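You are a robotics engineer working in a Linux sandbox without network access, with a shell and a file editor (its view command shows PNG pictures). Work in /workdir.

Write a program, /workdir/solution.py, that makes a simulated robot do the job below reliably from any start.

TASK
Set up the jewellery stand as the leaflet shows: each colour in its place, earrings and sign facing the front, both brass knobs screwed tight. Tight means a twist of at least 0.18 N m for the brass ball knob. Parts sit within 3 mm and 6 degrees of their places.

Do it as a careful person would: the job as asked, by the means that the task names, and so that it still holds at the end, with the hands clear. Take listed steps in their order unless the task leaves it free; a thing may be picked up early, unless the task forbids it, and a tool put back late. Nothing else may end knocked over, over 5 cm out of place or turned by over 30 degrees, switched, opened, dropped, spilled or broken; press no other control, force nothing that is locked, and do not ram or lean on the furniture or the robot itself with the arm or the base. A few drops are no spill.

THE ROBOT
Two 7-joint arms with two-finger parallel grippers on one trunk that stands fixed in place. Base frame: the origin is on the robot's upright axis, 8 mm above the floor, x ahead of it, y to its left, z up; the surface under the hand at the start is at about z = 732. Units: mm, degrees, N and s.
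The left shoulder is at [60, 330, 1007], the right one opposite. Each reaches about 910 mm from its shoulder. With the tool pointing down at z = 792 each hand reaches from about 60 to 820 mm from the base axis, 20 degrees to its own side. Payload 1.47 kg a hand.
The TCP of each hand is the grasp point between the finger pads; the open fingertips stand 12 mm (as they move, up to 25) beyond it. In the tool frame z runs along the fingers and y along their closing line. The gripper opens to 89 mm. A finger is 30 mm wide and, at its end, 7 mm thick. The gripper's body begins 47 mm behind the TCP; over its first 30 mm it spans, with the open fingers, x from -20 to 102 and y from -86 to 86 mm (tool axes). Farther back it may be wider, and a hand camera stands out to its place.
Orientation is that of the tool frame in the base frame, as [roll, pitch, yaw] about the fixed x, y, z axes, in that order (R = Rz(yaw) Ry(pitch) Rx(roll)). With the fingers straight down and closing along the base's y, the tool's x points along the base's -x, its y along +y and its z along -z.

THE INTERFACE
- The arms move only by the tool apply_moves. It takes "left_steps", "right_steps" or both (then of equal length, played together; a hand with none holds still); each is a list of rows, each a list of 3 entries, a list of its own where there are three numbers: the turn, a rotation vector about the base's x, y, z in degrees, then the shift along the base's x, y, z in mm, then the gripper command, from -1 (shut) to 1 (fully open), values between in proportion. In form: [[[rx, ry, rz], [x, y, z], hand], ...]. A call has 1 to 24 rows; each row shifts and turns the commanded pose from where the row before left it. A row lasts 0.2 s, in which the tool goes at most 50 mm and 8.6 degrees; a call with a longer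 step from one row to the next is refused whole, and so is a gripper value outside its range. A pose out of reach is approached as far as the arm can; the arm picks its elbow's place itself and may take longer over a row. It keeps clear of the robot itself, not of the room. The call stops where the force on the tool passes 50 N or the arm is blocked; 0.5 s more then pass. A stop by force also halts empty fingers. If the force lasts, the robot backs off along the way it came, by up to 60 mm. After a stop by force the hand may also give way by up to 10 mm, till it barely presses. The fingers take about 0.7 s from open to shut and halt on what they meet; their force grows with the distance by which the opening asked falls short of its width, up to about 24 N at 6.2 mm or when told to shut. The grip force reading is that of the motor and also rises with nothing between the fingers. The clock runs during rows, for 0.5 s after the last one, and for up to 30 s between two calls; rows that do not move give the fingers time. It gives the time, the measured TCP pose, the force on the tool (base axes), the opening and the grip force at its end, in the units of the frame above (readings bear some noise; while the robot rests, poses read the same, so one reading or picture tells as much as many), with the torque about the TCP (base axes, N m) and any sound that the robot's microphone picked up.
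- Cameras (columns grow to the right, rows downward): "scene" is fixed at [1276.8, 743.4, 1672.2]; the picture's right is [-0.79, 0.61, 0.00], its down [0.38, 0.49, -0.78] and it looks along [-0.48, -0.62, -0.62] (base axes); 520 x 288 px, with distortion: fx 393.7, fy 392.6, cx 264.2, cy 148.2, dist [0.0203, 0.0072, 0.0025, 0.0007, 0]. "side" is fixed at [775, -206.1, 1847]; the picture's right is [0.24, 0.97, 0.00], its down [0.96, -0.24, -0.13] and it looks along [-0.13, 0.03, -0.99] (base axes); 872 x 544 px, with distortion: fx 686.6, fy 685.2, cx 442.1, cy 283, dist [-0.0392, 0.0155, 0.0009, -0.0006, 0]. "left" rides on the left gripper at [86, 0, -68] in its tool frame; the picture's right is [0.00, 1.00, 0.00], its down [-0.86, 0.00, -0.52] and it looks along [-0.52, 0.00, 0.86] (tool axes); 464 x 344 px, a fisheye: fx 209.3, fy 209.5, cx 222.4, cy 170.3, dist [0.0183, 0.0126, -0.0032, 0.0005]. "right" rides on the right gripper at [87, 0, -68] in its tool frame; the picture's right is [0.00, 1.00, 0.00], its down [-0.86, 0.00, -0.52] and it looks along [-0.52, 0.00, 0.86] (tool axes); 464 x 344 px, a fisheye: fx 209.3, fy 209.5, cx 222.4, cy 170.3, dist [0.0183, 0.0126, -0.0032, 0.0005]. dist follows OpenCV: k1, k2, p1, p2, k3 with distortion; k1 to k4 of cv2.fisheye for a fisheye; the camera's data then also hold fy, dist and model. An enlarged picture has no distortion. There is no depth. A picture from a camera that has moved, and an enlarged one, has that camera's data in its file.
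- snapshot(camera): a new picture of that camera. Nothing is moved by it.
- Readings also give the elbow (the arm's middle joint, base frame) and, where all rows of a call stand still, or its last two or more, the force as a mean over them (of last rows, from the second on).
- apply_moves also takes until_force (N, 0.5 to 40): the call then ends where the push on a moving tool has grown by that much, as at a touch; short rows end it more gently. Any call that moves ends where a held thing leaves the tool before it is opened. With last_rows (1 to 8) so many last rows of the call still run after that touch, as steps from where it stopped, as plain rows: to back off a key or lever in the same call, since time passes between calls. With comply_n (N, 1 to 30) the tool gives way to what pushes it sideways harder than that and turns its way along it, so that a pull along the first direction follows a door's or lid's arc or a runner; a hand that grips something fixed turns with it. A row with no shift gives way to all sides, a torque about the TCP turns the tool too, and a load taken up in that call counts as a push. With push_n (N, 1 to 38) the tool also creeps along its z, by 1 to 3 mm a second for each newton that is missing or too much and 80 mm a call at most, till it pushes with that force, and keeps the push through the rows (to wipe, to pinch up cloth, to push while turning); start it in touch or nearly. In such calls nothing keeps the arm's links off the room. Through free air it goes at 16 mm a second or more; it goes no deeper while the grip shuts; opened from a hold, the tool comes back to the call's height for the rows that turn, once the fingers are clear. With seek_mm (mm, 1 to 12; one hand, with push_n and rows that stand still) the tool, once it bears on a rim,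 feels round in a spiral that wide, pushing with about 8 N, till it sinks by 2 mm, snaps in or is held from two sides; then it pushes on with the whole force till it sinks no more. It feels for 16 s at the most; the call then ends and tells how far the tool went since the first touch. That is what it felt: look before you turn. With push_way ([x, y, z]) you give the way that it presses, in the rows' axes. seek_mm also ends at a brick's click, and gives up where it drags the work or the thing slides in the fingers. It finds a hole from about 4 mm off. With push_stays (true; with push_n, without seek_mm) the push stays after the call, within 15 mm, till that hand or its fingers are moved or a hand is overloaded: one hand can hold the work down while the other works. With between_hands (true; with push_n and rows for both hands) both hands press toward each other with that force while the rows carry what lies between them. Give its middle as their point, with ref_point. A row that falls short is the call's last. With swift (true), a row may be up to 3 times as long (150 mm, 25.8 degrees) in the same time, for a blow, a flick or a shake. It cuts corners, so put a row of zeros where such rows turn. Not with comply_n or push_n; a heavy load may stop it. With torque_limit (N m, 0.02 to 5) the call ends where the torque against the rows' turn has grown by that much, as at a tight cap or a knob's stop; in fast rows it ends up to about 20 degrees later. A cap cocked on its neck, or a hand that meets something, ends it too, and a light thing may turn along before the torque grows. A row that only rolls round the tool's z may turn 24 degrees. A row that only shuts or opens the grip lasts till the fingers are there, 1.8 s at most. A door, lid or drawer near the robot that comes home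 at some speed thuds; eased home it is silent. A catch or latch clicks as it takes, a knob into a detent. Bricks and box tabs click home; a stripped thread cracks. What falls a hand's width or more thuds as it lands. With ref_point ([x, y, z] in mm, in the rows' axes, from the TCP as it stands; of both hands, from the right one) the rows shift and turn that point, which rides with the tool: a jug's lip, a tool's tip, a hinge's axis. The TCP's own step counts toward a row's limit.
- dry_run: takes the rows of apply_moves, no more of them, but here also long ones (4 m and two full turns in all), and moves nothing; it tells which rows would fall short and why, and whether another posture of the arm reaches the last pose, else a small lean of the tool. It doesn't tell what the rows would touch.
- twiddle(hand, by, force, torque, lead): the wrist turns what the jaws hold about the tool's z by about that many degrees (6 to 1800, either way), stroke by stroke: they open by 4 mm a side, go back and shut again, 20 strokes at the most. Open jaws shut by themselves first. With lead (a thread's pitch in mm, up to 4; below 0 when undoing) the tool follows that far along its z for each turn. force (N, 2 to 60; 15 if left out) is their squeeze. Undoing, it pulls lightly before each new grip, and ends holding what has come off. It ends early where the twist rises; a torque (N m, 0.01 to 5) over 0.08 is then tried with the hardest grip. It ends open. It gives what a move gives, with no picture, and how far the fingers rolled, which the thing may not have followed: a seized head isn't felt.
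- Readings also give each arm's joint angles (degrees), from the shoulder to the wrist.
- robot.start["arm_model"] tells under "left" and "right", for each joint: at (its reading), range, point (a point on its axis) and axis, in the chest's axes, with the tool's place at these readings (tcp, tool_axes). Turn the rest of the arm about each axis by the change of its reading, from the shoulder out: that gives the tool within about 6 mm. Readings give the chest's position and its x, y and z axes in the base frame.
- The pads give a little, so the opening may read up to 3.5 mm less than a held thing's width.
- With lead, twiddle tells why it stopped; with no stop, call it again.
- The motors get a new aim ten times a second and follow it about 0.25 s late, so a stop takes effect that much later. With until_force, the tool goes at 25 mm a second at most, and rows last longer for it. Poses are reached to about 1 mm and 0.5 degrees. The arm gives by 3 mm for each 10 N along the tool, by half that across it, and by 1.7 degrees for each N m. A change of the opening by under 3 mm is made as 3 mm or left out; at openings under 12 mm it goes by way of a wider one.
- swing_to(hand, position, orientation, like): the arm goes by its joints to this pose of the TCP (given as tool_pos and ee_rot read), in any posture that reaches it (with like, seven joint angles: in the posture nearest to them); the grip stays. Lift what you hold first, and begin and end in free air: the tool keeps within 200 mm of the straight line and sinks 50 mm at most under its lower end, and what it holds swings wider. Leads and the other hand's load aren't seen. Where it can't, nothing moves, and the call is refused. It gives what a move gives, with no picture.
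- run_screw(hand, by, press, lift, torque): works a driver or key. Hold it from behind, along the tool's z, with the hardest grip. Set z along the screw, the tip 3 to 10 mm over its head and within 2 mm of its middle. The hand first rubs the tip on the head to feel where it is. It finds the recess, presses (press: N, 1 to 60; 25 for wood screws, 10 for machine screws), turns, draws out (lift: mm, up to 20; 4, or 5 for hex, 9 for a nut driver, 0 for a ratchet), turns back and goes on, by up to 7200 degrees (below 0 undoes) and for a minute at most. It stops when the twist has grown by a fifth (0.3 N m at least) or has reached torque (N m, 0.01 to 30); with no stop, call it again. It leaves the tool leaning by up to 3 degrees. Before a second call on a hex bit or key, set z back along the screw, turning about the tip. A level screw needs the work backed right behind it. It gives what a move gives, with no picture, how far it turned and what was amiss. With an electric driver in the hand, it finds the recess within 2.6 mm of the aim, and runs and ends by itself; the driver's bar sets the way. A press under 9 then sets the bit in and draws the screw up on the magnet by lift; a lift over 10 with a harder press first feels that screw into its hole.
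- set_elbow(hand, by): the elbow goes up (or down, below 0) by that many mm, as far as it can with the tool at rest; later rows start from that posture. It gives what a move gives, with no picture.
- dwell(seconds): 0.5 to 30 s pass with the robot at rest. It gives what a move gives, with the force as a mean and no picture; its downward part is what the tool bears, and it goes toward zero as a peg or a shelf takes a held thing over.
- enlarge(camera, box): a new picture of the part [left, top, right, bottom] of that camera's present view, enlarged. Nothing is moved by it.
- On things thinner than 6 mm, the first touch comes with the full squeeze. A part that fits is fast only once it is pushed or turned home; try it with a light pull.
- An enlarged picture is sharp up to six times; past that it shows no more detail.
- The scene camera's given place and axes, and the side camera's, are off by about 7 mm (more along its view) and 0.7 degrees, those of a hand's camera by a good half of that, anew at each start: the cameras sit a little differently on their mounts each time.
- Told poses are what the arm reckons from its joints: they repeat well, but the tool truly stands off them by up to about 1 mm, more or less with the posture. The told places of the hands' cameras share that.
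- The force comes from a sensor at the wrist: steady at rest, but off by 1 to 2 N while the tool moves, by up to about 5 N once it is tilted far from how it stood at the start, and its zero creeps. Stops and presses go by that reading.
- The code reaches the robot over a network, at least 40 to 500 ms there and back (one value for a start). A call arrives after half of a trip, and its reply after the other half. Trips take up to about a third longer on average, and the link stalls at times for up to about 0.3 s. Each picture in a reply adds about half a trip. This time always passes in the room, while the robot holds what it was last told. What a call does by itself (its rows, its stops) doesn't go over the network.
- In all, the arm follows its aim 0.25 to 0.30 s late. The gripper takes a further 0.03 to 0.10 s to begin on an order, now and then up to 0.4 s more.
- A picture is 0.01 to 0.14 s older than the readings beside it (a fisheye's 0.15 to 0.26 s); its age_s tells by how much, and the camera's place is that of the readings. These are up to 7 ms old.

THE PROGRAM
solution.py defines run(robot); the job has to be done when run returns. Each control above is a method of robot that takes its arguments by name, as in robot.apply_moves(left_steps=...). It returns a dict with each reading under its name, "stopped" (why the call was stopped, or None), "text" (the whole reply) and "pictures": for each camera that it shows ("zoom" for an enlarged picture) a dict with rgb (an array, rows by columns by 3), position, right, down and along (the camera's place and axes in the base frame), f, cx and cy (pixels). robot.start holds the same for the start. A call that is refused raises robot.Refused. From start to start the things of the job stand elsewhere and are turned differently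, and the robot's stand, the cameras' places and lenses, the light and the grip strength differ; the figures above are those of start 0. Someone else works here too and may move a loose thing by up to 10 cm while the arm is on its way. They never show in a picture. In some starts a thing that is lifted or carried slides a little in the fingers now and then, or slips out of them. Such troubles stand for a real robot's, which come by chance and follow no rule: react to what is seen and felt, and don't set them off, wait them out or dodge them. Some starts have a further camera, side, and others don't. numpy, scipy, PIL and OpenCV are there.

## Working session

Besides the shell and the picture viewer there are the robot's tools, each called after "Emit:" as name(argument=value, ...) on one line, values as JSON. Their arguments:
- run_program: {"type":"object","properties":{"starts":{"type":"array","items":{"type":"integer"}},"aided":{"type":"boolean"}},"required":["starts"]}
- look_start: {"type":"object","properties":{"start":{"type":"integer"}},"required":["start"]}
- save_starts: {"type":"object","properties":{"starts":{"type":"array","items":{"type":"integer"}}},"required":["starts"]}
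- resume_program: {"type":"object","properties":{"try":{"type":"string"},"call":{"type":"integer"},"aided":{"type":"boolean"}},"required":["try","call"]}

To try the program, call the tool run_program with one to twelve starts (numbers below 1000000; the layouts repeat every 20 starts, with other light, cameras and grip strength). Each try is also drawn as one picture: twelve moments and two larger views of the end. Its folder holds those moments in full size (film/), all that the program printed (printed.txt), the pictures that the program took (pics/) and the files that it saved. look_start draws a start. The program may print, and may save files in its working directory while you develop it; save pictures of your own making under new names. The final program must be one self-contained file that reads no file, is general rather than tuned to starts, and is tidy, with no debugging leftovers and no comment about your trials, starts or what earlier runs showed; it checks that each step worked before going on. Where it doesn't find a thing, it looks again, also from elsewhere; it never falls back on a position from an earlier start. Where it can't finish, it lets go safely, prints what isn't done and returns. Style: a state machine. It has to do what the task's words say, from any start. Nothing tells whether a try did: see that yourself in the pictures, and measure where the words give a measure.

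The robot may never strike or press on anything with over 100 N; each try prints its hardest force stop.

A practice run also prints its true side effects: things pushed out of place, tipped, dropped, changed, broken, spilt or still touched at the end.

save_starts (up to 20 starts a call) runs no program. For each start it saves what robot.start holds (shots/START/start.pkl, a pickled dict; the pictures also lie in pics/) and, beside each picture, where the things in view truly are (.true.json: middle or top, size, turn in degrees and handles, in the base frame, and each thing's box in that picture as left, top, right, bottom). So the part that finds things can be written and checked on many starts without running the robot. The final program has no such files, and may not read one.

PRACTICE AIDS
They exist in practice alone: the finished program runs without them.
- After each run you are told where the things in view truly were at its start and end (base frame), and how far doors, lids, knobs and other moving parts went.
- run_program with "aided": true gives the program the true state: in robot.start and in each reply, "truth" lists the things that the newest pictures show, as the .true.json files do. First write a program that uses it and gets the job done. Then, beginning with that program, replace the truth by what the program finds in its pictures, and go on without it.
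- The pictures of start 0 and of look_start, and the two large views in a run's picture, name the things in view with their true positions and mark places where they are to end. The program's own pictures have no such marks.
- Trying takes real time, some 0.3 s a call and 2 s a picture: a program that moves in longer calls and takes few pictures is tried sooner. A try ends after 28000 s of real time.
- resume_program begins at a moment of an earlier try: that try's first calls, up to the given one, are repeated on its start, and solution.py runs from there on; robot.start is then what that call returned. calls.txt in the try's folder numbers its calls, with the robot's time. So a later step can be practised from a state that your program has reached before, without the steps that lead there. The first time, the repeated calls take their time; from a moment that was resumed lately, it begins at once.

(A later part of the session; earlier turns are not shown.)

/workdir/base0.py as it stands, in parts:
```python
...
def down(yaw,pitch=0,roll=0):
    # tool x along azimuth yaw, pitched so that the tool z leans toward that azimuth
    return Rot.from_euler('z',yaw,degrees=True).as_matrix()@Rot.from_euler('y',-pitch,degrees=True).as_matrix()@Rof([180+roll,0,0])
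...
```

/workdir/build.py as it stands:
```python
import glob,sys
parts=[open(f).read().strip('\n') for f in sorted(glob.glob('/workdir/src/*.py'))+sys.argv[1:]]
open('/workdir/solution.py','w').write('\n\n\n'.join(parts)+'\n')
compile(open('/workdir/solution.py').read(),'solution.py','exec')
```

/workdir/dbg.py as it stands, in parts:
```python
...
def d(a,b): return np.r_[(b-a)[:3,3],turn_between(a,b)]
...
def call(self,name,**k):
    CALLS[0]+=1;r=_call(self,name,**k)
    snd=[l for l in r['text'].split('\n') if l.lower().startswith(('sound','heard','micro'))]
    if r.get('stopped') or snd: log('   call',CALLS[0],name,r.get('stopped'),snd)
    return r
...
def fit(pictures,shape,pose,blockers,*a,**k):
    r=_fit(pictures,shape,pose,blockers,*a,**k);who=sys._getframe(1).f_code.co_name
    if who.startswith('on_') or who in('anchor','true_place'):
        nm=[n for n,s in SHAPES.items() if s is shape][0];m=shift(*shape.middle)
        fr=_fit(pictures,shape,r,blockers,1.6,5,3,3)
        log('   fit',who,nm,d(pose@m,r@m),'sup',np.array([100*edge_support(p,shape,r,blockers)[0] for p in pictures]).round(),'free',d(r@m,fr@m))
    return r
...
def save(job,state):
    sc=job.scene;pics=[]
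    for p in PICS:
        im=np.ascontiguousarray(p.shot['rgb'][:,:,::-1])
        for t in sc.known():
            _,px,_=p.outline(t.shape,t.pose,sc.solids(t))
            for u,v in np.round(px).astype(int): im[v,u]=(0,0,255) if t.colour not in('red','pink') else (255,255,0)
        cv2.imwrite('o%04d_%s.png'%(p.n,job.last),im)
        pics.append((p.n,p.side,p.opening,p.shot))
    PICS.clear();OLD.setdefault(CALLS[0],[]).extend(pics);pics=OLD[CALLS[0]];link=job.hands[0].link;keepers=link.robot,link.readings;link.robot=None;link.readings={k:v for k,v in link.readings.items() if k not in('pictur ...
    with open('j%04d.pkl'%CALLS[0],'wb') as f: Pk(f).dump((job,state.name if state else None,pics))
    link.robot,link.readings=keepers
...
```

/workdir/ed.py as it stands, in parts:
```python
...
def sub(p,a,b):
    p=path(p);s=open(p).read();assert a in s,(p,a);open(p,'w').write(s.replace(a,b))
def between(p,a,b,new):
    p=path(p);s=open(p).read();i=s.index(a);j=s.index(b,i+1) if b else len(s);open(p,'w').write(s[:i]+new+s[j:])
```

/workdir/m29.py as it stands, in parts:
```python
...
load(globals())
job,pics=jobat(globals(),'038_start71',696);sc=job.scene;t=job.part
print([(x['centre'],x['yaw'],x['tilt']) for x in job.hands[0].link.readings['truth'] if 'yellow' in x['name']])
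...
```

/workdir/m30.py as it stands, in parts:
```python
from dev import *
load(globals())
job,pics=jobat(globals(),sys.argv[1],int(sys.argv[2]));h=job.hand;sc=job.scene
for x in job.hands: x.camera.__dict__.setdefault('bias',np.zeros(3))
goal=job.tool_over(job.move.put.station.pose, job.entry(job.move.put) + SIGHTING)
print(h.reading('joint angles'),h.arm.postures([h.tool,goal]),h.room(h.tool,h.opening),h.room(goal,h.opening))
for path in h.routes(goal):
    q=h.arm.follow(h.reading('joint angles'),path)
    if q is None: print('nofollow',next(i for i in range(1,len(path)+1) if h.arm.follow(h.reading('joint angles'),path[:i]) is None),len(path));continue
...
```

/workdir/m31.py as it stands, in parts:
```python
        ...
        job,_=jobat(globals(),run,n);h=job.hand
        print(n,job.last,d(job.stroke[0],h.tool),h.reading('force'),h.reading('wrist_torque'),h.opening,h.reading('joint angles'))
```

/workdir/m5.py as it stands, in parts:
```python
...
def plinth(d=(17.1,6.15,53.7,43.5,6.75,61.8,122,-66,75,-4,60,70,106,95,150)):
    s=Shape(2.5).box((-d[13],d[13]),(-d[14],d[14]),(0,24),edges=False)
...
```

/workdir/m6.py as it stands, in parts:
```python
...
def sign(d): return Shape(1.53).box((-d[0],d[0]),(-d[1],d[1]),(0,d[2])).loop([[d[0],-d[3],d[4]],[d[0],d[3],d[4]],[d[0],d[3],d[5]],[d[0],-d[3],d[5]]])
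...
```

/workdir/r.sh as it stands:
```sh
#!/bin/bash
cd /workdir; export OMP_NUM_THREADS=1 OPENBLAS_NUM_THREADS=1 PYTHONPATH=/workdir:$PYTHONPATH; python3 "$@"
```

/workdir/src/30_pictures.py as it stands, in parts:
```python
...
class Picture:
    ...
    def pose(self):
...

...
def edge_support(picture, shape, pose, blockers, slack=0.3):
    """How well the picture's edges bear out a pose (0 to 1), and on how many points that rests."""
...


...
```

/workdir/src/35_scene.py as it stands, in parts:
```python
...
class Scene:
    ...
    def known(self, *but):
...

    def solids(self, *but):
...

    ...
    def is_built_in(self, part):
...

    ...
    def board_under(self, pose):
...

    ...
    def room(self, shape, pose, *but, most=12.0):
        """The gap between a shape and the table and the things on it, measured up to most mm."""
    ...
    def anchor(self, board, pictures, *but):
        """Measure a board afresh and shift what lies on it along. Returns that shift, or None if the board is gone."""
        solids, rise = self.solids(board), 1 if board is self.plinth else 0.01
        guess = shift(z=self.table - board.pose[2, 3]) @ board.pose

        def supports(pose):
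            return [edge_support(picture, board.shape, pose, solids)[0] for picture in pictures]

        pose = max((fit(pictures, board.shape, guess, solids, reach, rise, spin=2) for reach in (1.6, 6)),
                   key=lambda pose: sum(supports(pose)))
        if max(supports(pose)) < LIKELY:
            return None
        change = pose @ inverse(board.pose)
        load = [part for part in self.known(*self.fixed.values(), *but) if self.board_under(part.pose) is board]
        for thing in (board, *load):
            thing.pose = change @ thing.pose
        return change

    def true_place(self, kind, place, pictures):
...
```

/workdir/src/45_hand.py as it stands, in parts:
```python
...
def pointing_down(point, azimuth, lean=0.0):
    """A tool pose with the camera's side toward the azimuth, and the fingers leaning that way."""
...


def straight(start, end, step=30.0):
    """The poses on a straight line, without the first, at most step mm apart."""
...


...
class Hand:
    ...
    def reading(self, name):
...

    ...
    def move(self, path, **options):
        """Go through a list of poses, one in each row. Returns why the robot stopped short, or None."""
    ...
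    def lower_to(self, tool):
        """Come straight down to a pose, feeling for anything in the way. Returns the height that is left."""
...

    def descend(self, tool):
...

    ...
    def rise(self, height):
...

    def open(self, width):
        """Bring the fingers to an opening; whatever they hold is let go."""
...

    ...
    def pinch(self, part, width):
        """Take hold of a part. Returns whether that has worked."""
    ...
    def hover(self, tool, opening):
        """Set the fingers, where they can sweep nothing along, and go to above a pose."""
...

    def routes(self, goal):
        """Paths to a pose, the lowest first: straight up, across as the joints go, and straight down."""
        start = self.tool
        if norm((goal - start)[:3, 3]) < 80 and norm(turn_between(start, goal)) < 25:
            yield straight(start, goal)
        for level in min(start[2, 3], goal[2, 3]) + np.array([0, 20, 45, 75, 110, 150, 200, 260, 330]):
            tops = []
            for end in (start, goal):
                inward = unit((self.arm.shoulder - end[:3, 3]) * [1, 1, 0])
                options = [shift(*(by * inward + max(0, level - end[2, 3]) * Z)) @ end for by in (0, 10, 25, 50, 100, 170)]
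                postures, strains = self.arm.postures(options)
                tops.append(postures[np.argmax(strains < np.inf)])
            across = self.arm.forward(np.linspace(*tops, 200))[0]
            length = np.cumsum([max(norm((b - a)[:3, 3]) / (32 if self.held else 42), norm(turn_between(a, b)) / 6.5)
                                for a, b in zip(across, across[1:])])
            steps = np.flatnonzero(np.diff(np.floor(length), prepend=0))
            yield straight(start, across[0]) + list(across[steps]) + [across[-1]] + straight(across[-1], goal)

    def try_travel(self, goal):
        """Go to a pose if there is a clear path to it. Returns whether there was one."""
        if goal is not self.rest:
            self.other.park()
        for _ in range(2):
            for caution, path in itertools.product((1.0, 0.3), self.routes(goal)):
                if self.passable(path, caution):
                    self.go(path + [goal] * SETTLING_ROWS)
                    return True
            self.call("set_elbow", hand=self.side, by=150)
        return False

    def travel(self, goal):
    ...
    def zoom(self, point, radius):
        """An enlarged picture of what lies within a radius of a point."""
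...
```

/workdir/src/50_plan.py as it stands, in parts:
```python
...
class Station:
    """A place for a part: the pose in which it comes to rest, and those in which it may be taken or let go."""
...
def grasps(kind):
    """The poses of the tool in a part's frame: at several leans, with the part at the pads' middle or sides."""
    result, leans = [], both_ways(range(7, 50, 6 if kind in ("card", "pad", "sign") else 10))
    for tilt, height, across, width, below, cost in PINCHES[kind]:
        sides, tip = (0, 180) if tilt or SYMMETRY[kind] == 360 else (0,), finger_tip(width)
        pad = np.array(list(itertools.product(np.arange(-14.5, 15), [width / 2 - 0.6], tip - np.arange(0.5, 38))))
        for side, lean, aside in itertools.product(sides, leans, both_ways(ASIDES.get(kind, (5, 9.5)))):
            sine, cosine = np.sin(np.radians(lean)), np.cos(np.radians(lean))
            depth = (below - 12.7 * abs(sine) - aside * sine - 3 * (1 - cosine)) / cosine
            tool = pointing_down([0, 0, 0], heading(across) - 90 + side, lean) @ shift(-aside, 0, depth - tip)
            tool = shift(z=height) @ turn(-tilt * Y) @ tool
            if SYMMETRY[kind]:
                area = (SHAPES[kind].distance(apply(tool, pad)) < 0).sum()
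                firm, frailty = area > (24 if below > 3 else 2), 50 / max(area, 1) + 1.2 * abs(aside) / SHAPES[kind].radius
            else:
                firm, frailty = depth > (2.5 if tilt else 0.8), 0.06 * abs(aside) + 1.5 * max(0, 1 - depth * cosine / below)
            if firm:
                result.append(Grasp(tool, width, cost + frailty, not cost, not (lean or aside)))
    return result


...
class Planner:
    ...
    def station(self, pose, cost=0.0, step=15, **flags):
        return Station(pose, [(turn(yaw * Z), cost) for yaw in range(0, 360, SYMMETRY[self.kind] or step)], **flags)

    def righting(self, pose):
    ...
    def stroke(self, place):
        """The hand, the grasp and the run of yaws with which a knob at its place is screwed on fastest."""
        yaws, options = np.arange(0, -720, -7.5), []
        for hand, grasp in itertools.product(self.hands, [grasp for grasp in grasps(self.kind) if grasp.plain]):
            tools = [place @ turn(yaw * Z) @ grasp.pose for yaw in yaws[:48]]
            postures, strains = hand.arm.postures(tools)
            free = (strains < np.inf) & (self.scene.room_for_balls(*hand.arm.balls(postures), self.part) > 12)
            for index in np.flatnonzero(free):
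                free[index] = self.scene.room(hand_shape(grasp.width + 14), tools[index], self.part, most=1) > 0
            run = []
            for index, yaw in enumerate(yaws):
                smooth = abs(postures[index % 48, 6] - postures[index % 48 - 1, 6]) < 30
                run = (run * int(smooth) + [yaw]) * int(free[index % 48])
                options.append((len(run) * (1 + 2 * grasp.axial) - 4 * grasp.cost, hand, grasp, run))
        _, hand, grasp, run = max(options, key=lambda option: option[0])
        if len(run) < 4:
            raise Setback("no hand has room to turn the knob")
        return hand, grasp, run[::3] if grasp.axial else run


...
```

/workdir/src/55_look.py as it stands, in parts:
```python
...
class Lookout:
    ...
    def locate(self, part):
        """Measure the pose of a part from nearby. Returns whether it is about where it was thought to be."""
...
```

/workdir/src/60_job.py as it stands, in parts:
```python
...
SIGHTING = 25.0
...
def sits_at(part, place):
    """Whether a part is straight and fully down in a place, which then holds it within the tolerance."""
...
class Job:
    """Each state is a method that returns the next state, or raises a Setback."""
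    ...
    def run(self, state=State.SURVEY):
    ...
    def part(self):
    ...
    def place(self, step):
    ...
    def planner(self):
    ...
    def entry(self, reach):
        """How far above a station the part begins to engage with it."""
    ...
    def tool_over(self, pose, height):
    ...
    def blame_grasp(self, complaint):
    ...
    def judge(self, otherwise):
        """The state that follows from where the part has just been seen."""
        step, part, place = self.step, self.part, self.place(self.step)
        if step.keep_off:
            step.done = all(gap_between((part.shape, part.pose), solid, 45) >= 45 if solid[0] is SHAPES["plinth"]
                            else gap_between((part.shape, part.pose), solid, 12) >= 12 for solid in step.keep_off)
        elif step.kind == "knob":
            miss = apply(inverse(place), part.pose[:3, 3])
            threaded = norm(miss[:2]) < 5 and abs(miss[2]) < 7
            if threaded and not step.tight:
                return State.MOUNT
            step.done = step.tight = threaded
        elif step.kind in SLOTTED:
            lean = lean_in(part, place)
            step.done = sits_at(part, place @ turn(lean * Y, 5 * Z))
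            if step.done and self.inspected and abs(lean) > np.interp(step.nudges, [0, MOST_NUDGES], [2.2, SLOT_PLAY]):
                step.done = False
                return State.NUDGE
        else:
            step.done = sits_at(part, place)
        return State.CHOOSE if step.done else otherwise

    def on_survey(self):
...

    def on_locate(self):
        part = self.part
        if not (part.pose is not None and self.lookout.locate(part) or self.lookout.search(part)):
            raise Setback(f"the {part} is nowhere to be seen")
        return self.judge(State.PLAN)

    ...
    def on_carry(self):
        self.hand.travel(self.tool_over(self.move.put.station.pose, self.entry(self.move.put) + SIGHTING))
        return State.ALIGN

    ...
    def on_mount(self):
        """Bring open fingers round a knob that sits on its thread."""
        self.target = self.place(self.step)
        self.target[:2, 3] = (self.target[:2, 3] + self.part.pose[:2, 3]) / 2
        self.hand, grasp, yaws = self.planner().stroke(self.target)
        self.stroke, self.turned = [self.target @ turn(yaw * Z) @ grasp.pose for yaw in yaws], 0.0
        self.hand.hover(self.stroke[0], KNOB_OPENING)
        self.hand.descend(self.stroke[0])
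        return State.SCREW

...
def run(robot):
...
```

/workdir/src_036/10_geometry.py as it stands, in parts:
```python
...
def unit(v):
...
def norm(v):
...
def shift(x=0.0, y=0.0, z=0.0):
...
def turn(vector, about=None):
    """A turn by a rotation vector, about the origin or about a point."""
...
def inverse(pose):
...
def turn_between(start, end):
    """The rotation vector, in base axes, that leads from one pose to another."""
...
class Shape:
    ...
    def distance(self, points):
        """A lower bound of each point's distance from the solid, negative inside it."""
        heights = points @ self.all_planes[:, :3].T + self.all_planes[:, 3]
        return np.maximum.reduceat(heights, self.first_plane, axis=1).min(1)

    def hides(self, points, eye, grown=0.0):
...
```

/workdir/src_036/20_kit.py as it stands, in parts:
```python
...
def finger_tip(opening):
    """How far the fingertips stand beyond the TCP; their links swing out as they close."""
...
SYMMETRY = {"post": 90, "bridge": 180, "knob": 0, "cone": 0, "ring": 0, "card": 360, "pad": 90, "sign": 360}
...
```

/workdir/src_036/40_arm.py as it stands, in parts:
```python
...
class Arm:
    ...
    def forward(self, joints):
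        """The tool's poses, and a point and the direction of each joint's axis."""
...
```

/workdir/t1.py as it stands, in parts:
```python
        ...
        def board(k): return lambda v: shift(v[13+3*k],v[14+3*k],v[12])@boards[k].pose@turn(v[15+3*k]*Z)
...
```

```bash
cd /workdir && cat > x.py <<'E'
RESUME=('038_start71',260)
STOP=lambda job,name:name=='verify'
_unw=Job.unwind
def unwind(self):
    h=self.hand;a=(h.reading('force'),h.reading('wrist_torque'),d(self.stroke[0],h.tool)[:3],h.opening)
    _unw(self)
    p=h.zoom(self.part.middle,30);best=max(((edge_support(p,self.part.shape,q,[])[0],q) for z in(0,2,4,6) for q in [fit([p],self.part.shape,shift(z=z)@self.target,self.scene.solids(self.part),1.6,3)]),key=lambda e:e[0])
    print(CALLS[0],int(self.turned),a[0],'%.2f'%a[1][2],a[2],a[3],'| %.2f'%best[0],d(self.target,best[1])[:3])
Job.unwind=unwind
E
python3 build.py dbg.py x.py
```

```text
(no output)
```

Emit:
resume_program(try="038_start71", call=260, aided=true)

```text
start 71: the program ran to its end; ended at 686 s after 48 calls; force stops 0; side effects: none; picture: runs/040_start71/film.png
truly, at the start (base frame, mm): cream display plinth middle [641.0, -117.0, 742.0], turned -106.0 degrees; square brass post middle [488.0, -549.0, 789.0], turned 67.0 degrees; square brass post middle [512.0, -494.0, 789.0], turned 67.0 degrees; walnut bridge middle [652.0, -495.0, 760.0], turned 67.0 degrees; grey ring cone middle [431.0, -443.0, 740.0], turned 55.0 degrees; wide gold ring middle [740.0, 142.0, 750.0], turned 75.0 degrees; pink earring card middle [714.0, 290.0, 767.0], turned 75.0 degrees; green brooch pad middle [819.0, 186.0, 758.0], turned 48.0 degrees; grey ring cone middle [414.0, -500.0, 740.0], turned 9.0 degrees; wide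 red ring middle [754.0, 193.0, 750.0], turned 75.0 degrees; blue earring card middle [669.0, 120.0, 767.0], turned 75.0 degrees; purple brooch pad middle [846.0, 252.0, 758.0], turned 75.0 degrees; grey ring cone middle [515.0, -282.0, 740.0], turned -133.0 degrees; wide teal ring middle [727.0, 92.0, 750.0], turned 75.0 degrees; yellow earring card middle [692.0, 205.0, 767.0], turned 75.0 degrees; orange brooch pad middle [802.0, 88.0, 758.0], turned 75.0 degrees
truly, at the end (base frame, mm): cream display plinth middle [641.0, -117.0, 742.0], turned -106.0 degrees; square brass post middle [739.0, -18.0, 795.0], turned 161.0 degrees; square brass post middle [670.0, -252.0, 795.0], turned 71.0 degrees; walnut bridge middle [705.0, -134.0, 832.0], turned 74.0 degrees; grey ring cone middle [431.0, -443.0, 740.0], turned 54.0 degrees; wide gold ring middle [740.0, 142.0, 750.0], turned 75.0 degrees; pink earring card middle [714.0, 290.0, 767.0], turned 75.0 degrees; green brooch pad middle [819.0, 186.0, 758.0], turned 48.0 degrees; grey ring cone middle [414.0, -500.0, 740.0], turned 9.0 degrees; wide red ring middle [754.0, 193.0, 750.0], turned 75.0 degrees; blue earring card middle [669.0, 120.0, 767.0], turned 75.0 degrees; purple brooch pad middle [846.0, 252.0, 758.0], turned 75.0 degrees; grey ring cone middle [515.0, -282.0, 740.0], turned -133.0 degrees; wide teal ring middle [727.0, 92.0, 750.0], turned 75.0 degrees; yellow earring card middle [692.0, 205.0, 767.0], turned 75.0 degrees; orange brooch pad middle [802.0, 88.0, 758.0], turned 75.0 degrees
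265 324 [1.1 1.3 0.2] 0.01 [-0.1  0.6 -0.1] 24.8 | 0.74 [1.2 1.6 5.3]
270 649 [-0.2  1.1  0.1] 0.04 [-0.2 -0.3 -0.7] 25.1 | 0.78 [0.4 1.6 3.7]
275 974 [0.3 0.6 0.2] 0.02 [ 0.3  0.4 -0.7] 26.0 | 0.28 [ 1.4 -0.8  1.7]
280 1299 [ 0.1  0.7 -0.3] 0.04 [-0.2 -0.3 -0.5] 25.7 | 0.78 [0.6 1.1 3.1]
285 1624 [ 0.7  1.1 -0.3] 0.02 [-0.2  0.4  0. ] 24.8 | 0.79 [1.6 0.1 1.8]
290 1949 [0.1 1.7 0. ] 0.03 [ 0.1  0.  -0.6] 25.7 | 0.79 [ 0.2  0.3 -0.3]
295 2274 [0.2 0.2 0. ] -0.06 [0.1 0.1 0. ] 24.8 | 0.76 [0.4 1.3 0.7]
307 2307 [2.  6.3 0.2] 0.30 [ 0.   0.4 -0.1] 24.8 | 0.77 [ 1.5  0.3 -0. ]
knob 2: tightened with 0.28 N m
tilts co106 ca1 co106 ca1 co106 ca1
real 148 s, cpu 2 s, 106 MB
```

```bash
cd /workdir && : > x.py; ./r.sh m30.py 038_start74 180; sed -n '/locate_bridge/,$p' runs/038_start74/log.txt | cut -c1-170 | head -50; ls runs/038_start74/film
```

```text
[ 13.3  71.9  38.7  44.1 -75.4  81.7 -73.5] (array([[ 27.16,  66.28,   0.  ,  47.03, -39.99,  69.05, -79.5 ],
       [ 29.65,  55.55,   0.  ,  51.21,  38.88,  66.45,  93.15]]), array([1.82, 1.57])) 12.0 12.0
35 balls 46@2 room -63@14 [ 13.  71.  41.  45. -72.  82. -62.]
35 balls 61@0 room -52@14 [ 13.  70.  39.  45. -75.  83. -74.]
36 balls 64@0 room -39@16 [ 13.  70.  39.  45. -75.  83. -74.]
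37 balls 66@0 room -28@25 [ 13.  70.  39.  45. -75.  83. -75.]
38 balls 69@0 room -33@25 [ 12.  69.  40.  46. -75.  83. -74.]
42 balls 66@0 room -15@25 [ 13.  69.  39.  46. -75.  83. -74.]
45 balls 70@0 room -4@26 [ 12.  68.  40.  47. -75.  83. -74.]
49 balls 70@0 room -1@28 [ 12.  67.  40.  48. -75.  83. -73.]
55 balls 69@0 room -5@32 [ 11.  67.  40.  50. -75.  83. -72.]
106 locate_bridge0 walnut bridge [ 879.5 -107.8  769.1] tilt 0 [-0.8 -0.1  0. ] 1s
106 plan_bridge0 1s
110 locate_knobX gold knob [ 814.3 -168.3  769.6] tilt 0 [-0.5 -1.3 -1. ] 2s
110 plan_knobX right cost 2.1 GRASP [ 743.2 -330.3  739.1] lean 17/17 tilt 0 41 41 1s
116 grasp_knobX 26.0 27.8 [ 0.2 -0.1 -0.7] 0s
   regrip False [-0.1 -0.1 -0.2  0.  -0.  -0. ] sup 0.84
120 set_down_knobX 0s
127 locate_knobX gold knob [ 743.4 -330.4  753.6] tilt 0 [ 0.2 -0.1 -0.4] 2s
131 locate_bridge0 walnut bridge [ 879.6 -107.9  769.1] tilt 1 [ 0.1 -0.   0. ] 1s
131 plan_bridge0 right cost 3.0 DRAG [ 781.5 -135.6  755.5] lean 40/40 tilt 1 60 60 1s
   press [ 0.8  0.4 -0.9] [-0.4  0.2  5.1]
139 drag_bridge0 0s
148 locate_bridge0 walnut bridge [ 839.1 -119.3  766.3] tilt 2 [57.6 16.1  4.8] 3s
148 plan_bridge0 right cost 1.9 PULL [ 778.4 -145.5  760.2] lean 36/36 tilt 2 60 60 1s
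154 pull_bridge0 0s
163 locate_bridge0 walnut bridge [ 815.4 -129.6  761.4] tilt 0 [37.  15.9 -4.7] 3s
163 plan_bridge0 right cost 1.3 PULL [ 777.7 -148.2  755.4] lean 28/28 tilt 0 60 60 1s
169 pull_bridge0 0s
174 locate_bridge0 walnut bridge [ 778.8 -148.3  761.5] tilt 0 [ 1.1 -0.2  0. ] 2s
174 plan_bridge0 right cost 6.7 GRASP goal lean 37/37 tilt 0 58 58 0s
180 grasp_bridge0 42.0 28.3 [ 0.1  0.2 -1.2] 0s
182 carry_bridge0 SETBACK the right arm finds no clear way
182 recover_bridge0 0s
   regrip False [-0.5  0.1 -0.3 -0.3  0.1  0.2] sup 0.66
186 set_down_bridge0 0s
193 locate_bridge0 walnut bridge [ 779.  -147.6  761.6] tilt 1 [-0.   0.5  0.2] 2s
193 plan_bridge0 right cost 6.9 GRASP goal lean 37/37 tilt 0 58 58 0s
199 grasp_bridge0 42.0 27.8 [ 0.2  0.3 -0.7] 0s
201 carry_bridge0 SETBACK the right arm finds no clear way
201 recover_bridge0 0s
   regrip False [-0.2  0.3  0.2 -0.5  0.2  0.3] sup 0.68
205 set_down_bridge0 0s
212 locate_bridge0 walnut bridge [ 779.  -147.1  761.6] tilt 1 [-0.   0.4 -0. ] 2s
212 plan_bridge0 right cost 6.9 GRASP goal lean 37/37 tilt 0 58 58 0s
218 grasp_bridge0 42.0 27.6 [-0.2  0.4 -1.2] 0s
220 carry_bridge0 SETBACK the right arm finds no clear way
220 recover_bridge0 0s
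   regrip False [-0.5  0.1  0.3 -0.3  0.2  0.2] sup 0.65
224 set_down_bridge0 0s
231 locate_bridge0 walnut bridge [ 778.5 -146.7  761.8] tilt 1 [-0.2  0.5  0.1] 2s
231 plan_bridge0 right cost 6.9 GRASP goal lean 37/37 tilt 0 58 58 0s
237 grasp_bridge0 42.0 27.4 [-0.1  0.3 -0.8] 0s
239 carry_bridge0 SETBACK the right arm finds no clear way
239 recover_bridge0 0s
   regrip False [-0.   0.3  0.3 -0.8  0.2  0.2] sup 0.69
243 set_down_bridge0 0s
250 locate_bridge0 walnut bridge [ 778.8 -147.   761.6] tilt 1 [-0.1  0.5 -0.1] 2s
250 plan_bridge0 right cost 7.0 GRASP goal lean 37/37 tilt 0 58 58 0s
256 grasp_bridge0 42.0 27.8 [ 0.   0.2 -1. ] 0s
258 carry_bridge0 SETBACK the right arm finds no clear way
00_0s.png
01_27s.png
02_56s.png
03_86s.png
04_146s.png
05_175s.png
06_222s.png
07_266s.png
08_330s.png
09_410s.png
10_482s.png
11_571s.png
```

View /workdir/runs/038_start74/film.png

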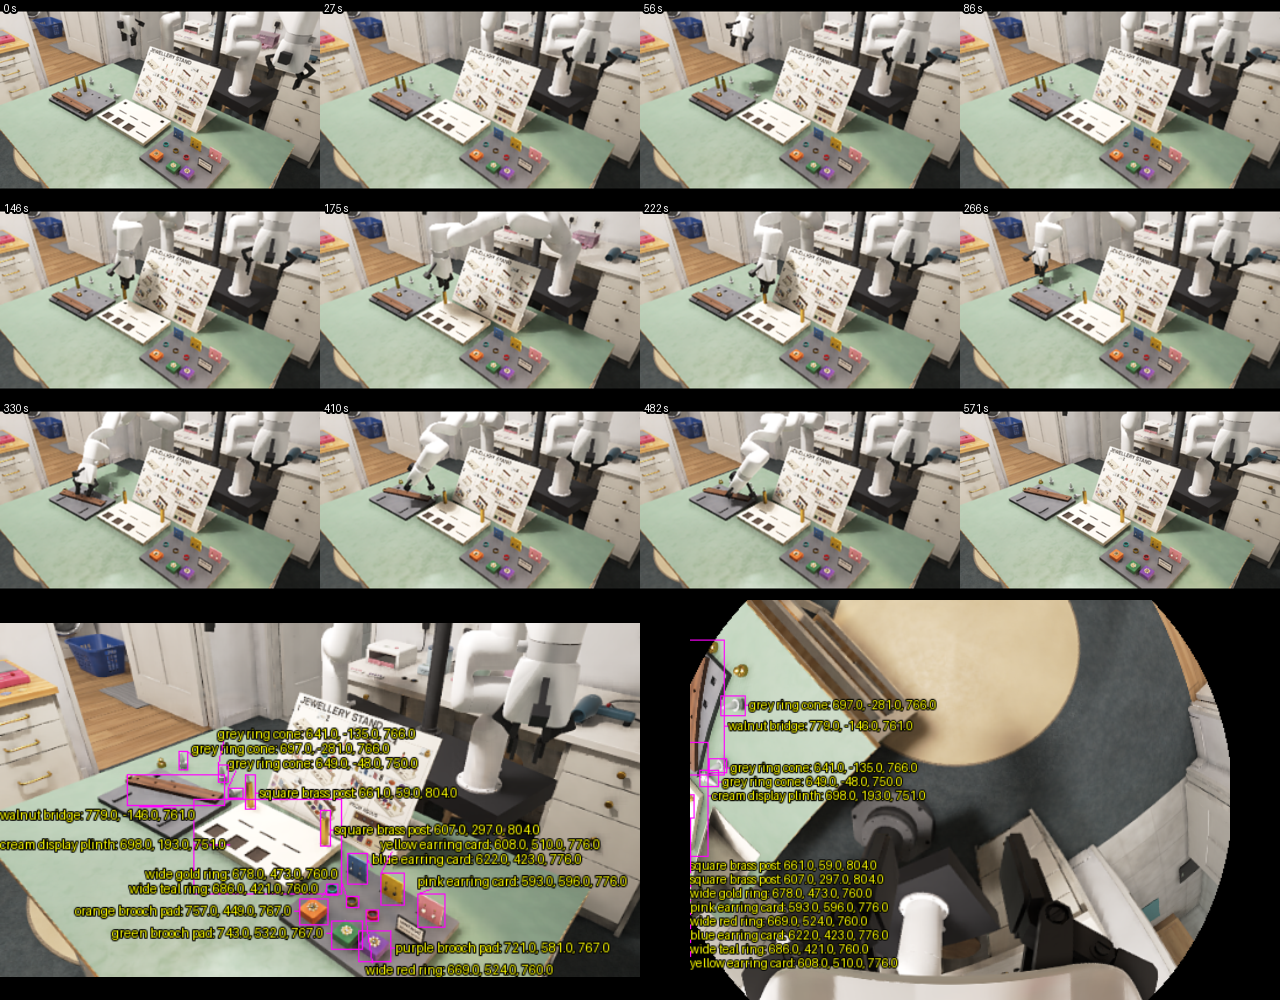

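```bash
cd /workdir && cat ed.py && cat > /tmp/e.py <<'E'
from ed import *
between(45,'    def routes(self, goal):','    def try_travel','''    def routes(self, goal):
        """Paths to a pose, the lowest first: up, across as the joints go, and down. The wrist may turn early or late."""
        start = self.tool
        if norm((goal - start)[:3, 3]) < 80 and norm(turn_between(start, goal)) < 25:
            yield straight(start, goal)
        levels = min(start[2, 3], goal[2, 3]) + np.array([0, 20, 45, 75, 110, 150, 200, 260, 330])
        for lead, level in itertools.product((0, 0.7, -0.7), levels):
            tops = []
            for end in (start, goal):
                inward = unit((self.arm.shoulder - end[:3, 3]) * [1, 1, 0])
                options = [shift(*(by * inward + max(0, level - end[2, 3]) * Z)) @ end for by in (0, 10, 25, 50, 100, 170)]
                postures, strains = self.arm.postures(options)
                tops.append(postures[np.argmax(strains < np.inf)])
            halfway = tops[0] + (tops[1] - tops[0]) * (1 + lead * np.sign(np.arange(7) - 3.5)) / 2
            across = self.arm.forward(np.r_[np.linspace(tops[0], halfway, 120), np.linspace(halfway, tops[1], 120)])[0]
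            length = np.cumsum([max(norm((b - a)[:3, 3]) / (32 if self.held else 42), norm(turn_between(a, b)) / 6.5)
                                for a, b in zip(across, across[1:])])
            steps = np.flatnonzero(np.diff(np.floor(length), prepend=0))
            yield straight(start, across[0]) + list(across[steps]) + [across[-1]] + straight(across[-1], goal)

''')
sub(35,'''        change = pose @ inverse(board.pose)
        load = [part for part in self.known(*self.fixed.values(), *but) if self.board_under(part.pose) is board]
        for thing in (board, *load):
            thing.pose = change @ thing.pose
        return change
''','''        return self.shift_board(board, pose @ inverse(board.pose), *but)

    def shift_board(self, board, change, *but):
        load = [part for part in self.known(*self.fixed.values(), *but) if self.board_under(part.pose) is board]
        for thing in (board, *load):
            thing.pose = change @ thing.pose
        return change

    def settle(self):
        """Put the plinth back on the table: the height at which a camera has seen it holds for that view alone."""
        self.shift_board(self.plinth, shift(z=self.table - self.plinth.pose[2, 3]))
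''')
sub(60,'''    def on_locate(self):
        part = self.part
''','''    def on_locate(self):
        part = self.part
        self.scene.settle()
''')
sub(60,'''        self.target = self.place(self.step)
        self.target[:2, 3] = (self.target[:2, 3] + self.part.pose[:2, 3]) / 2
        self.hand, grasp, yaws = self.planner().stroke(self.target)
        self.stroke, self.turned = [self.target @ turn(yaw * Z) @ grasp.pose for yaw in yaws], 0.0
''','''        self.scene.settle()
        self.target = self.place(self.step)
        self.target[:2, 3] = (self.target[:2, 3] + self.part.pose[:2, 3]) / 2
        self.hand, self.stroke = self.planner().stroke(shift(z=1.5) @ self.target)
        self.turned = 0.0
''')
sub(50,'''"""The hand, the grasp and the run of yaws with which a knob at its place is screwed on fastest."""''','''"""The hand and the run of its poses with which a knob at a place is screwed on fastest."""''')
sub(50,'''        return hand, grasp, run[::3] if grasp.axial else run
''','''        return hand, [place @ turn(yaw * Z) @ grasp.pose for yaw in (run[::3] if grasp.axial else run)]
''')
sub(60,'''        else:
            step.done = sits_at(part, place)
        return''','''        elif step.kind in ("post", "bridge") and any(other.tight for other in self.steps):
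            step.done = self.scene.is_built_in(part)
        else:
            step.done = sits_at(part, place)
        return''')
sub(60,'''        self.hand.travel(self.tool_over(self.move.put.station.pose, self.entry(self.move.put) + SIGHTING))
''','''        if not self.hand.try_travel(self.tool_over(self.move.put.station.pose, self.entry(self.move.put) + SIGHTING)):
            raise self.blame_grasp(f"there is no clear way for the {self.part}")
''')
E
PYTHONPATH=. python3 /tmp/e.py; ./r.sh m30.py 038_start74 180
```

```text
import glob
def path(p): return glob.glob(f'/workdir/src/{p}_*.py')[0] if isinstance(p,int) else p
def sub(p,a,b):
    p=path(p);s=open(p).read();assert a in s,(p,a);open(p,'w').write(s.replace(a,b))
def between(p,a,b,new):
    p=path(p);s=open(p).read();i=s.index(a);j=s.index(b,i+1) if b else len(s);open(p,'w').write(s[:i]+new+s[j:])
[ 13.3  71.9  38.7  44.1 -75.4  81.7 -73.5] (array([[ 27.16,  66.28,   0.  ,  47.03, -39.99,  69.05, -79.5 ],
       [ 29.65,  55.55,   0.  ,  51.21,  38.88,  66.45,  93.15]]), array([1.82, 1.57])) 12.0 12.0
35 balls 46@2 room -63@14 [ 13.  71.  40.  45. -72.  82. -62.]
35 balls 61@0 room -52@14 [ 13.  70.  39.  45. -75.  83. -74.]
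36 balls 64@0 room -39@16 [ 13.  70.  39.  45. -75.  83. -74.]
37 balls 66@0 room -28@25 [ 13.  70.  39.  45. -75.  83. -75.]
38 balls 69@0 room -32@25 [ 12.  69.  40.  46. -75.  83. -74.]
42 balls 66@0 room -15@25 [ 13.  69.  39.  46. -75.  83. -74.]
45 balls 70@0 room -4@26 [ 12.  68.  40.  47. -75.  83. -74.]
49 balls 70@0 room -1@28 [ 12.  67.  40.  48. -75.  83. -73.]
55 balls 69@0 room -5@32 [ 11.  67.  40.  50. -75.  83. -72.]
35 balls 40@8 room -95@16 [ 11.  73.  45.  44. -64.  80. -28.]
35 balls 59@9 room -79@16 [ 11.  72.  46.  44. -61.  81. -22.]
36 balls 64@0 room -57@17 [ 13.  70.  39.  45. -75.  83. -74.]
37 balls 66@0 room -32@18 [ 13.  70.  39.  45. -75.  83. -75.]
39 balls 69@0 room -27@24 [ 12.  69.  40.  46. -75.  83. -74.]
42 balls 66@0 room -9@24 [ 13.  69.  39.  46. -75.  83. -74.]
45 balls 70@0 room -1@26 [ 12.  68.  40.  47. -75.  83. -74.]
49 balls 70@0 room 12@0 [ 12.  67.  40.  48. -75.  83. -73.]
55 balls 69@0 room 3@31 [ 11.  67.  40.  50. -75.  83. -72.]
36 balls 51@0 room -28@24 [ 13.  72.  39.  45. -75.  82. -73.]
36 balls 61@0 room -28@23 [ 13.  70.  39.  45. -75.  83. -74.]
37 balls 64@0 room -31@24 [ 13.  70.  39.  45. -75.  83. -74.]
37 balls 66@0 room -34@25 [ 13.  70.  39.  45. -75.  83. -75.]
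38 balls 69@0 room -34@26 [ 12.  69.  40.  46. -75.  83. -74.]
41 balls 66@0 room -22@25 [ 13.  69.  39.  46. -75.  83. -74.]
45 balls 70@0 room -5@26 [ 12.  68.  40.  47. -75.  83. -74.]
48 balls 70@0 room -8@27 [ 12.  67.  40.  48. -75.  83. -73.]
54 balls 69@0 room -6@31 [ 11.  67.  40.  50. -75.  83. -72.]
```

```bash
cd /workdir && cat t3.py; cat t7.py | head -60
```

```text
from t2 import *
class R:
    Refused=KeyError
def world(f):
    sc,get,T=setup(f)
    c=f.replace('.pkl','.parts')
    if not os.path.exists(c):
        P={k:get('areazoom',h)+get('areazoom2',h) for k,h in(('frame tray','right'),('jewellery tray','left'))}
        for t in sorted(sc.parts,key=lambda t:(t.kind=='cone',-t.shape.radius)):
            s,t.pose=sc.find(t,P[tray_of(t.kind)],sc.fixed[tray_of(t.kind)].middle,230)
            if t.colour=='teal': s,t.pose=sc.find(t,get('teal')+get('teal2'),t.middle,25)
        pickle.dump([t.pose for t in sc.parts],open(c,'wb'))
    for t,W in zip(sc.parts,pickle.load(open(c,'rb'))): t.pose=sc.tidied(t,W)
    r=R();r.start=pickle.load(open(f,'rb'))[-1]['start'];link=Link(r)
    hands=[Hand(link,sc,h) for h in('left','right')]
    return sc,hands
if __name__=='__main__':
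  fs=sorted(glob.glob('data/??.pkl'))[int(sys.argv[1])::2] if int(sys.argv[1])<2 else [f'data/{a}.pkl' for a in sys.argv[1:]]
  for f in fs:
    sc,hands=world(f);o=f[5:7];t0=time.time();done=[]
    for kind in PLACES:
        tray=sc.tray_of(kind).middle;todo=sorted(enumerate(sc.places(kind)),key=lambda e:-norm(e[1][:3,3]-tray));fails=[]
        while todo:
            i,place=todo.pop(0)
            c=[t for t in sc.parts if t.kind==kind and t not in done and (kind not in LEAFLET_COLOURS or t.colour==LEAFLET_COLOURS[kind][i])]
            t=min(c,key=lambda t:(fails.count(t),angle(t.pose[:3,2],Z)));o+=' '+kind[:2]
            for n in range(8):
                t1=time.time();way=way_into(kind,place);bl=sc.in_the_way(t,way);cr=None;m=t
                if not bl:
                    P=Planner(sc,hands,t);cr=P.first_carry(place) or (P.drag(place) if t in fails or not todo else None)
                    if cr and cr.manner is not State.GRASP: way=way_along(t.pose,cr.put.station.pose);bl=sc.in_the_way(t,way)
                if bl: m=bl[0];cr=Planner(sc,hands,m).carry_aside([(t.shape,p) for p in way]);o+='{%s}'%m.kind[:2]
                if time.time()-t1>8: o+='(%.0fs)'%(time.time()-t1)
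                if cr is None: o+='XXXX';break
                o+='D%.0f/%.0f'%(norm(d(m.pose,cr.put.station.pose)[:2]),d(m.pose,cr.put.station.pose)[5]) if cr.manner is not State.GRASP else '%s%.0f'%(cr.hand.side[0].upper(),cr.cost)
                m.pose=cr.put.station.pose
                if cr.put.station.goal: break
            if cr is None and t not in fails and todo: fails.append(t);todo.append((i,place));continue
            t.pose=place;done.append(t)
    print(o,'%.0fs'%(time.time()-t0),flush=True)
from t3 import *
rng=np.random.default_rng(int(sys.argv[1]))
fs=sorted(glob.glob('data/??.pkl'))[int(sys.argv[1])::4]
for f in fs:
  for kind in sys.argv[2].split(','):
    sc,hands=world(f);o=f[5:7]+' '+kind;t0=time.time()
    for k in PLACES:
        if k==kind: break
        for t,p in zip([t for t in sc.parts if t.kind==k],sc.places(k)): t.pose=p
    t=[t for t in sc.parts if t.kind==kind][0];place=sc.places(kind)[0];m0=t.middle
    for tilt,_ in [r for r in RESTS[kind] if r[0]][:2]*2:
        for _ in range(300):
            yaw=rng.uniform(0,360);P=centred(t.shape,turn(yaw*Z)@turn(tilt*Y),m0+rng.uniform(-70,70,3)*[1,1,0]+50*Z);P=shift(z=-sc.gap_below(t.shape,P))@P
            if not sc.in_the_way(t,[P]) and np.ptp(sc.ground(apply(P,t.shape.cloud)))<1: break
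        t.pose=P;o+=' | %d/%d '%(tilt,yaw)
        for n in range(6):
            t1=time.time();Pl=Planner(sc,hands,t);cr=Pl.first_carry(place) or Pl.drag(place)
            if time.time()-t1>10: o+='(%.0fs)'%(time.time()-t1)
            if cr is None: o+='XXXX';break
            o+='D' if cr.manner is not State.GRASP else '%s%.0f'%(cr.hand.side[0].upper() if tilt_of(cr.put.station.pose)<20 else cr.hand.side[0],cr.cost)
            t.pose=cr.put.station.pose
            if cr.put.station.goal: break
    print(o,flush=True)
```

```bash
cd /workdir && sed -i 's/    for kind in PLACES:$/    for kind in (os.environ["K"].split(",") if "K" in os.environ else PLACES):/' t3.py && (K=post,bridge ./r.sh t3.py 0 > /tmp/a0 & K=post,bridge ./r.sh t3.py 1 > /tmp/a1; wait; sort /tmp/a0 /tmp/a1 > /tmp/old) && cat > /tmp/e.py <<'E'
from ed import *
sub(50,'''        return Station(pose, [(turn(yaw * Z), cost) for yaw in range(0, 360, SYMMETRY[self.kind] or step)], **flags)
''','''        yaws = range(0, 360, SYMMETRY[self.kind] or step)
        if self.kind == "bridge":  # It is too long to be swung round in front of the leaflet.
            yaws = [180 * (pose[:3, 0] @ self.part.pose[:3, 0] < 0)]
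        return Station(pose, [(turn(yaw * Z), cost) for yaw in yaws], **flags)
''')
sub(50,'SYMMETRY[kind] == 360 else (0,)','SYMMETRY[kind] >= 180 else (0,)')
E
PYTHONPATH=. python3 /tmp/e.py; (K=post,bridge ./r.sh t3.py 0 > /tmp/a0 & K=post,bridge ./r.sh t3.py 1 > /tmp/a1; wait; sort /tmp/a0 /tmp/a1 > /tmp/new); paste /tmp/old /tmp/new | sed 's/ po[^ ]*//g' | column -t -s$'\t'
```

```text
bash: column: command not found
```

```bash
cd /workdir && paste /tmp/old /tmp/new | sed 's/ po[^ ]*//g'
```

```text
20 brR1 0s	20 brR1 0s
21 br{kn}R1{kn}R1D66/0R2 4s	21 br{kn}R1{kn}R1D66/0R2 4s
26 br{kn}R1{kn}R2D78/0R3 5s	26 br{kn}R1{kn}R2D90/0R3 6s
35 br{kn}R1{kn}R1D66/0R2 4s	35 br{kn}R1{kn}R1D66/0R2 4s
42 br{kn}R0{kn}R0D54/0R2 5s	42 br{kn}R0{kn}R0D54/0R2 5s
43 br{kn}R2{kn}R2{co}R0D78/10R4 6s	43 br{kn}R2{kn}R2{co}R0D90/20R2 6s
44 br{kn}R0{kn}R1D54/0R2 4s	44 br{kn}R0{kn}R1D54/0R2 4s
45 brR1 0s	45 brR1 0s
47 brR2 0s	47 brR2 0s
48 br{kn}R1{kn}R1D66/0R5 5s	48 br{kn}R1{kn}R1D66/0R5 5s
49 brR1 0s	49 brR1 0s
50 brR1 0s	50 brR1 0s
51 brR1 0s	51 brR1 0s
52 br{kn}R0D54/0R4 3s	52 br{kn}R0D54/0R4 3s
53 br{kn}R0{kn}R0D54/0R3 5s	53 br{kn}R0{kn}R0D54/0R3 5s
54 br{kn}R2D102/20R6 3s	54 br{kn}R2D102/-20R7 3s
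56 brR1 0s	56 brR1 0s
57 br{kn}R2{kn}R1D78/0R3 4s	57 br{kn}R2{kn}R1D78/10R4 4s
58 brR1 0s	58 brR1 0s
59 br{kn}R0{kn}R0D54/0R1 5s	59 br{kn}R0{kn}R0D54/0R1 5s
```

```bash
cd /workdir && cat > x.py <<'E'
RESUME=('037_start61',44)
STOP=lambda job,name:True
def AFTER(job):
    h=job.hands[0];sc=job.scene
    t=min([t for t in sc.parts if t.kind=='card'],key=lambda t:-t.pose[1,3])
    job.lookout.locate(t)
    best=None
    for side in(0,180):
        tool=t.pose@shift(z=52)@pointing_down([0,0,0],side,0)@shift(z=10-finger_tip(50))
        s=h.arm.postures(tool)[1][0]
        if best is None or s<best[0]: best=s,tool
    tool=best[1];print(t,h.room(tool,62))
    h.hover(tool,62);h.descend(tool);print(h.pinch(t,50),h.opening,h.reading('grasp_force'),h.link.readings['text'][-300:])
    h.rise(30);h.zoom(t.middle,50);h.call('dwell',seconds=5);print(h.opening)
    h.lower_to(tool);h.open(62);h.rise(45);h.zoom(t.middle,50)
E
python3 build.py dbg.py x.py
```

```text
(no output)
```

Emit:
resume_program(try="037_start61", call=44, aided=true)

```text
start 61: the program ran to its end; ended at 129 s after 16 calls; force stops 0; side effects: none; picture: runs/041_start61/film.png
truly, at the start (base frame, mm): cream display plinth middle [709.0, 45.0, 746.0], turned 101.0 degrees; square brass post middle [718.0, -400.0, 793.0], turned 98.0 degrees; square brass post middle [709.0, -341.0, 793.0], turned 98.0 degrees; walnut bridge middle [829.0, -268.0, 764.0], turned 98.0 degrees; grey ring cone middle [795.0, -442.0, 761.0], turned 161.0 degrees; wide gold ring middle [656.0, 339.0, 755.0], turned 98.0 degrees; pink earring card middle [574.0, 464.0, 771.0], turned 98.0 degrees; green brooch pad middle [722.0, 397.0, 762.0], turned 98.0 degrees; grey ring cone middle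 [603.0, -321.0, 745.0], turned -78.0 degrees; wide red ring middle [656.0, 378.0, 755.0], turned 32.0 degrees; blue earring card middle [599.0, 290.0, 771.0], turned 98.0 degrees; purple brooch pad middle [710.0, 481.0, 762.0], turned 98.0 degrees; grey ring cone middle [635.0, -224.0, 761.0], turned -97.0 degrees; wide teal ring middle [650.0, 236.0, 746.0], turned 1.0 degrees; yellow earring card middle [587.0, 377.0, 771.0], turned 98.0 degrees; orange brooch pad middle [734.0, 313.0, 762.0], turned 98.0 degrees
truly, at the end (base frame, mm): cream display plinth middle [709.0, 45.0, 746.0], turned 101.0 degrees; square brass post middle [718.0, -400.0, 793.0], turned 98.0 degrees; square brass post middle [709.0, -341.0, 793.0], turned 98.0 degrees; walnut bridge middle [829.0, -268.0, 764.0], turned 98.0 degrees; grey ring cone middle [795.0, -442.0, 761.0], turned 161.0 degrees; wide gold ring middle [656.0, 339.0, 755.0], turned 98.0 degrees; pink earring card middle [576.0, 464.0, 771.0], turned 98.0 degrees; green brooch pad middle [722.0, 397.0, 762.0], turned 98.0 degrees; grey ring cone middle [603.0, -321.0, 745.0], turned -78.0 degrees; wide red ring middle [656.0, 378.0, 755.0], turned 32.0 degrees; blue earring card middle [599.0, 290.0, 771.0], turned 98.0 degrees; purple brooch pad middle [710.0, 481.0, 762.0], turned 98.0 degrees; grey ring cone middle [635.0, -224.0, 761.0], turned -97.0 degrees; wide teal ring middle [650.0, 236.0, 746.0], turned 1.0 degrees; yellow earring card middle [587.0, 377.0, 771.0], turned 98.0 degrees; orange brooch pad middle [734.0, 313.0, 762.0], turned 98.0 degrees
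pink card 5.999999999999975
True 50.0 27.8 width: 88.8
right_grasp_force: 0.0
right_joint angles: [-28.1, -12.9, -9.5, 114.5, -1.4, 73.5, -7.3]
right_elbow: [43.0, -331.0, 1304.1]
left joints allow a turn about the tool's z of: [210.0, -220.0]
chest position: [-0.2, 0.1, 1007.1]
chest axes: [[1.0, 0.0, 0.0], [0.0, 1.0, 0.0], [0.0, 0.0, 1.0]]
50.0
tilts ca5 co106 ca1 ri90 ca1
real 40 s, cpu 3 s, 140 MB
```

```bash
cd /workdir && : > x.py && cat > /tmp/e.py <<'E'
from ed import *
sub(10,'''        """A lower bound of each point's distance from the solid, negative inside it."""
''','''        """A lower bound of each point's distance from the solid, negative inside it."""
        if len(points) > 20000:
            return np.concatenate([self.distance(half) for half in np.array_split(points, 2)])
''')
sub('dbg.py',"pics=OLD[CALLS[0]];","pics=OLD[CALLS[0]];[OLD.pop(k) for k in list(OLD) if k!=CALLS[0]];")
E
PYTHONPATH=. python3 /tmp/e.py; python3 build.py dbg.py x.py; rm -f runs/03[0-6]*/j*.pkl; cp -r src src_042
```

```text
(no output)
```

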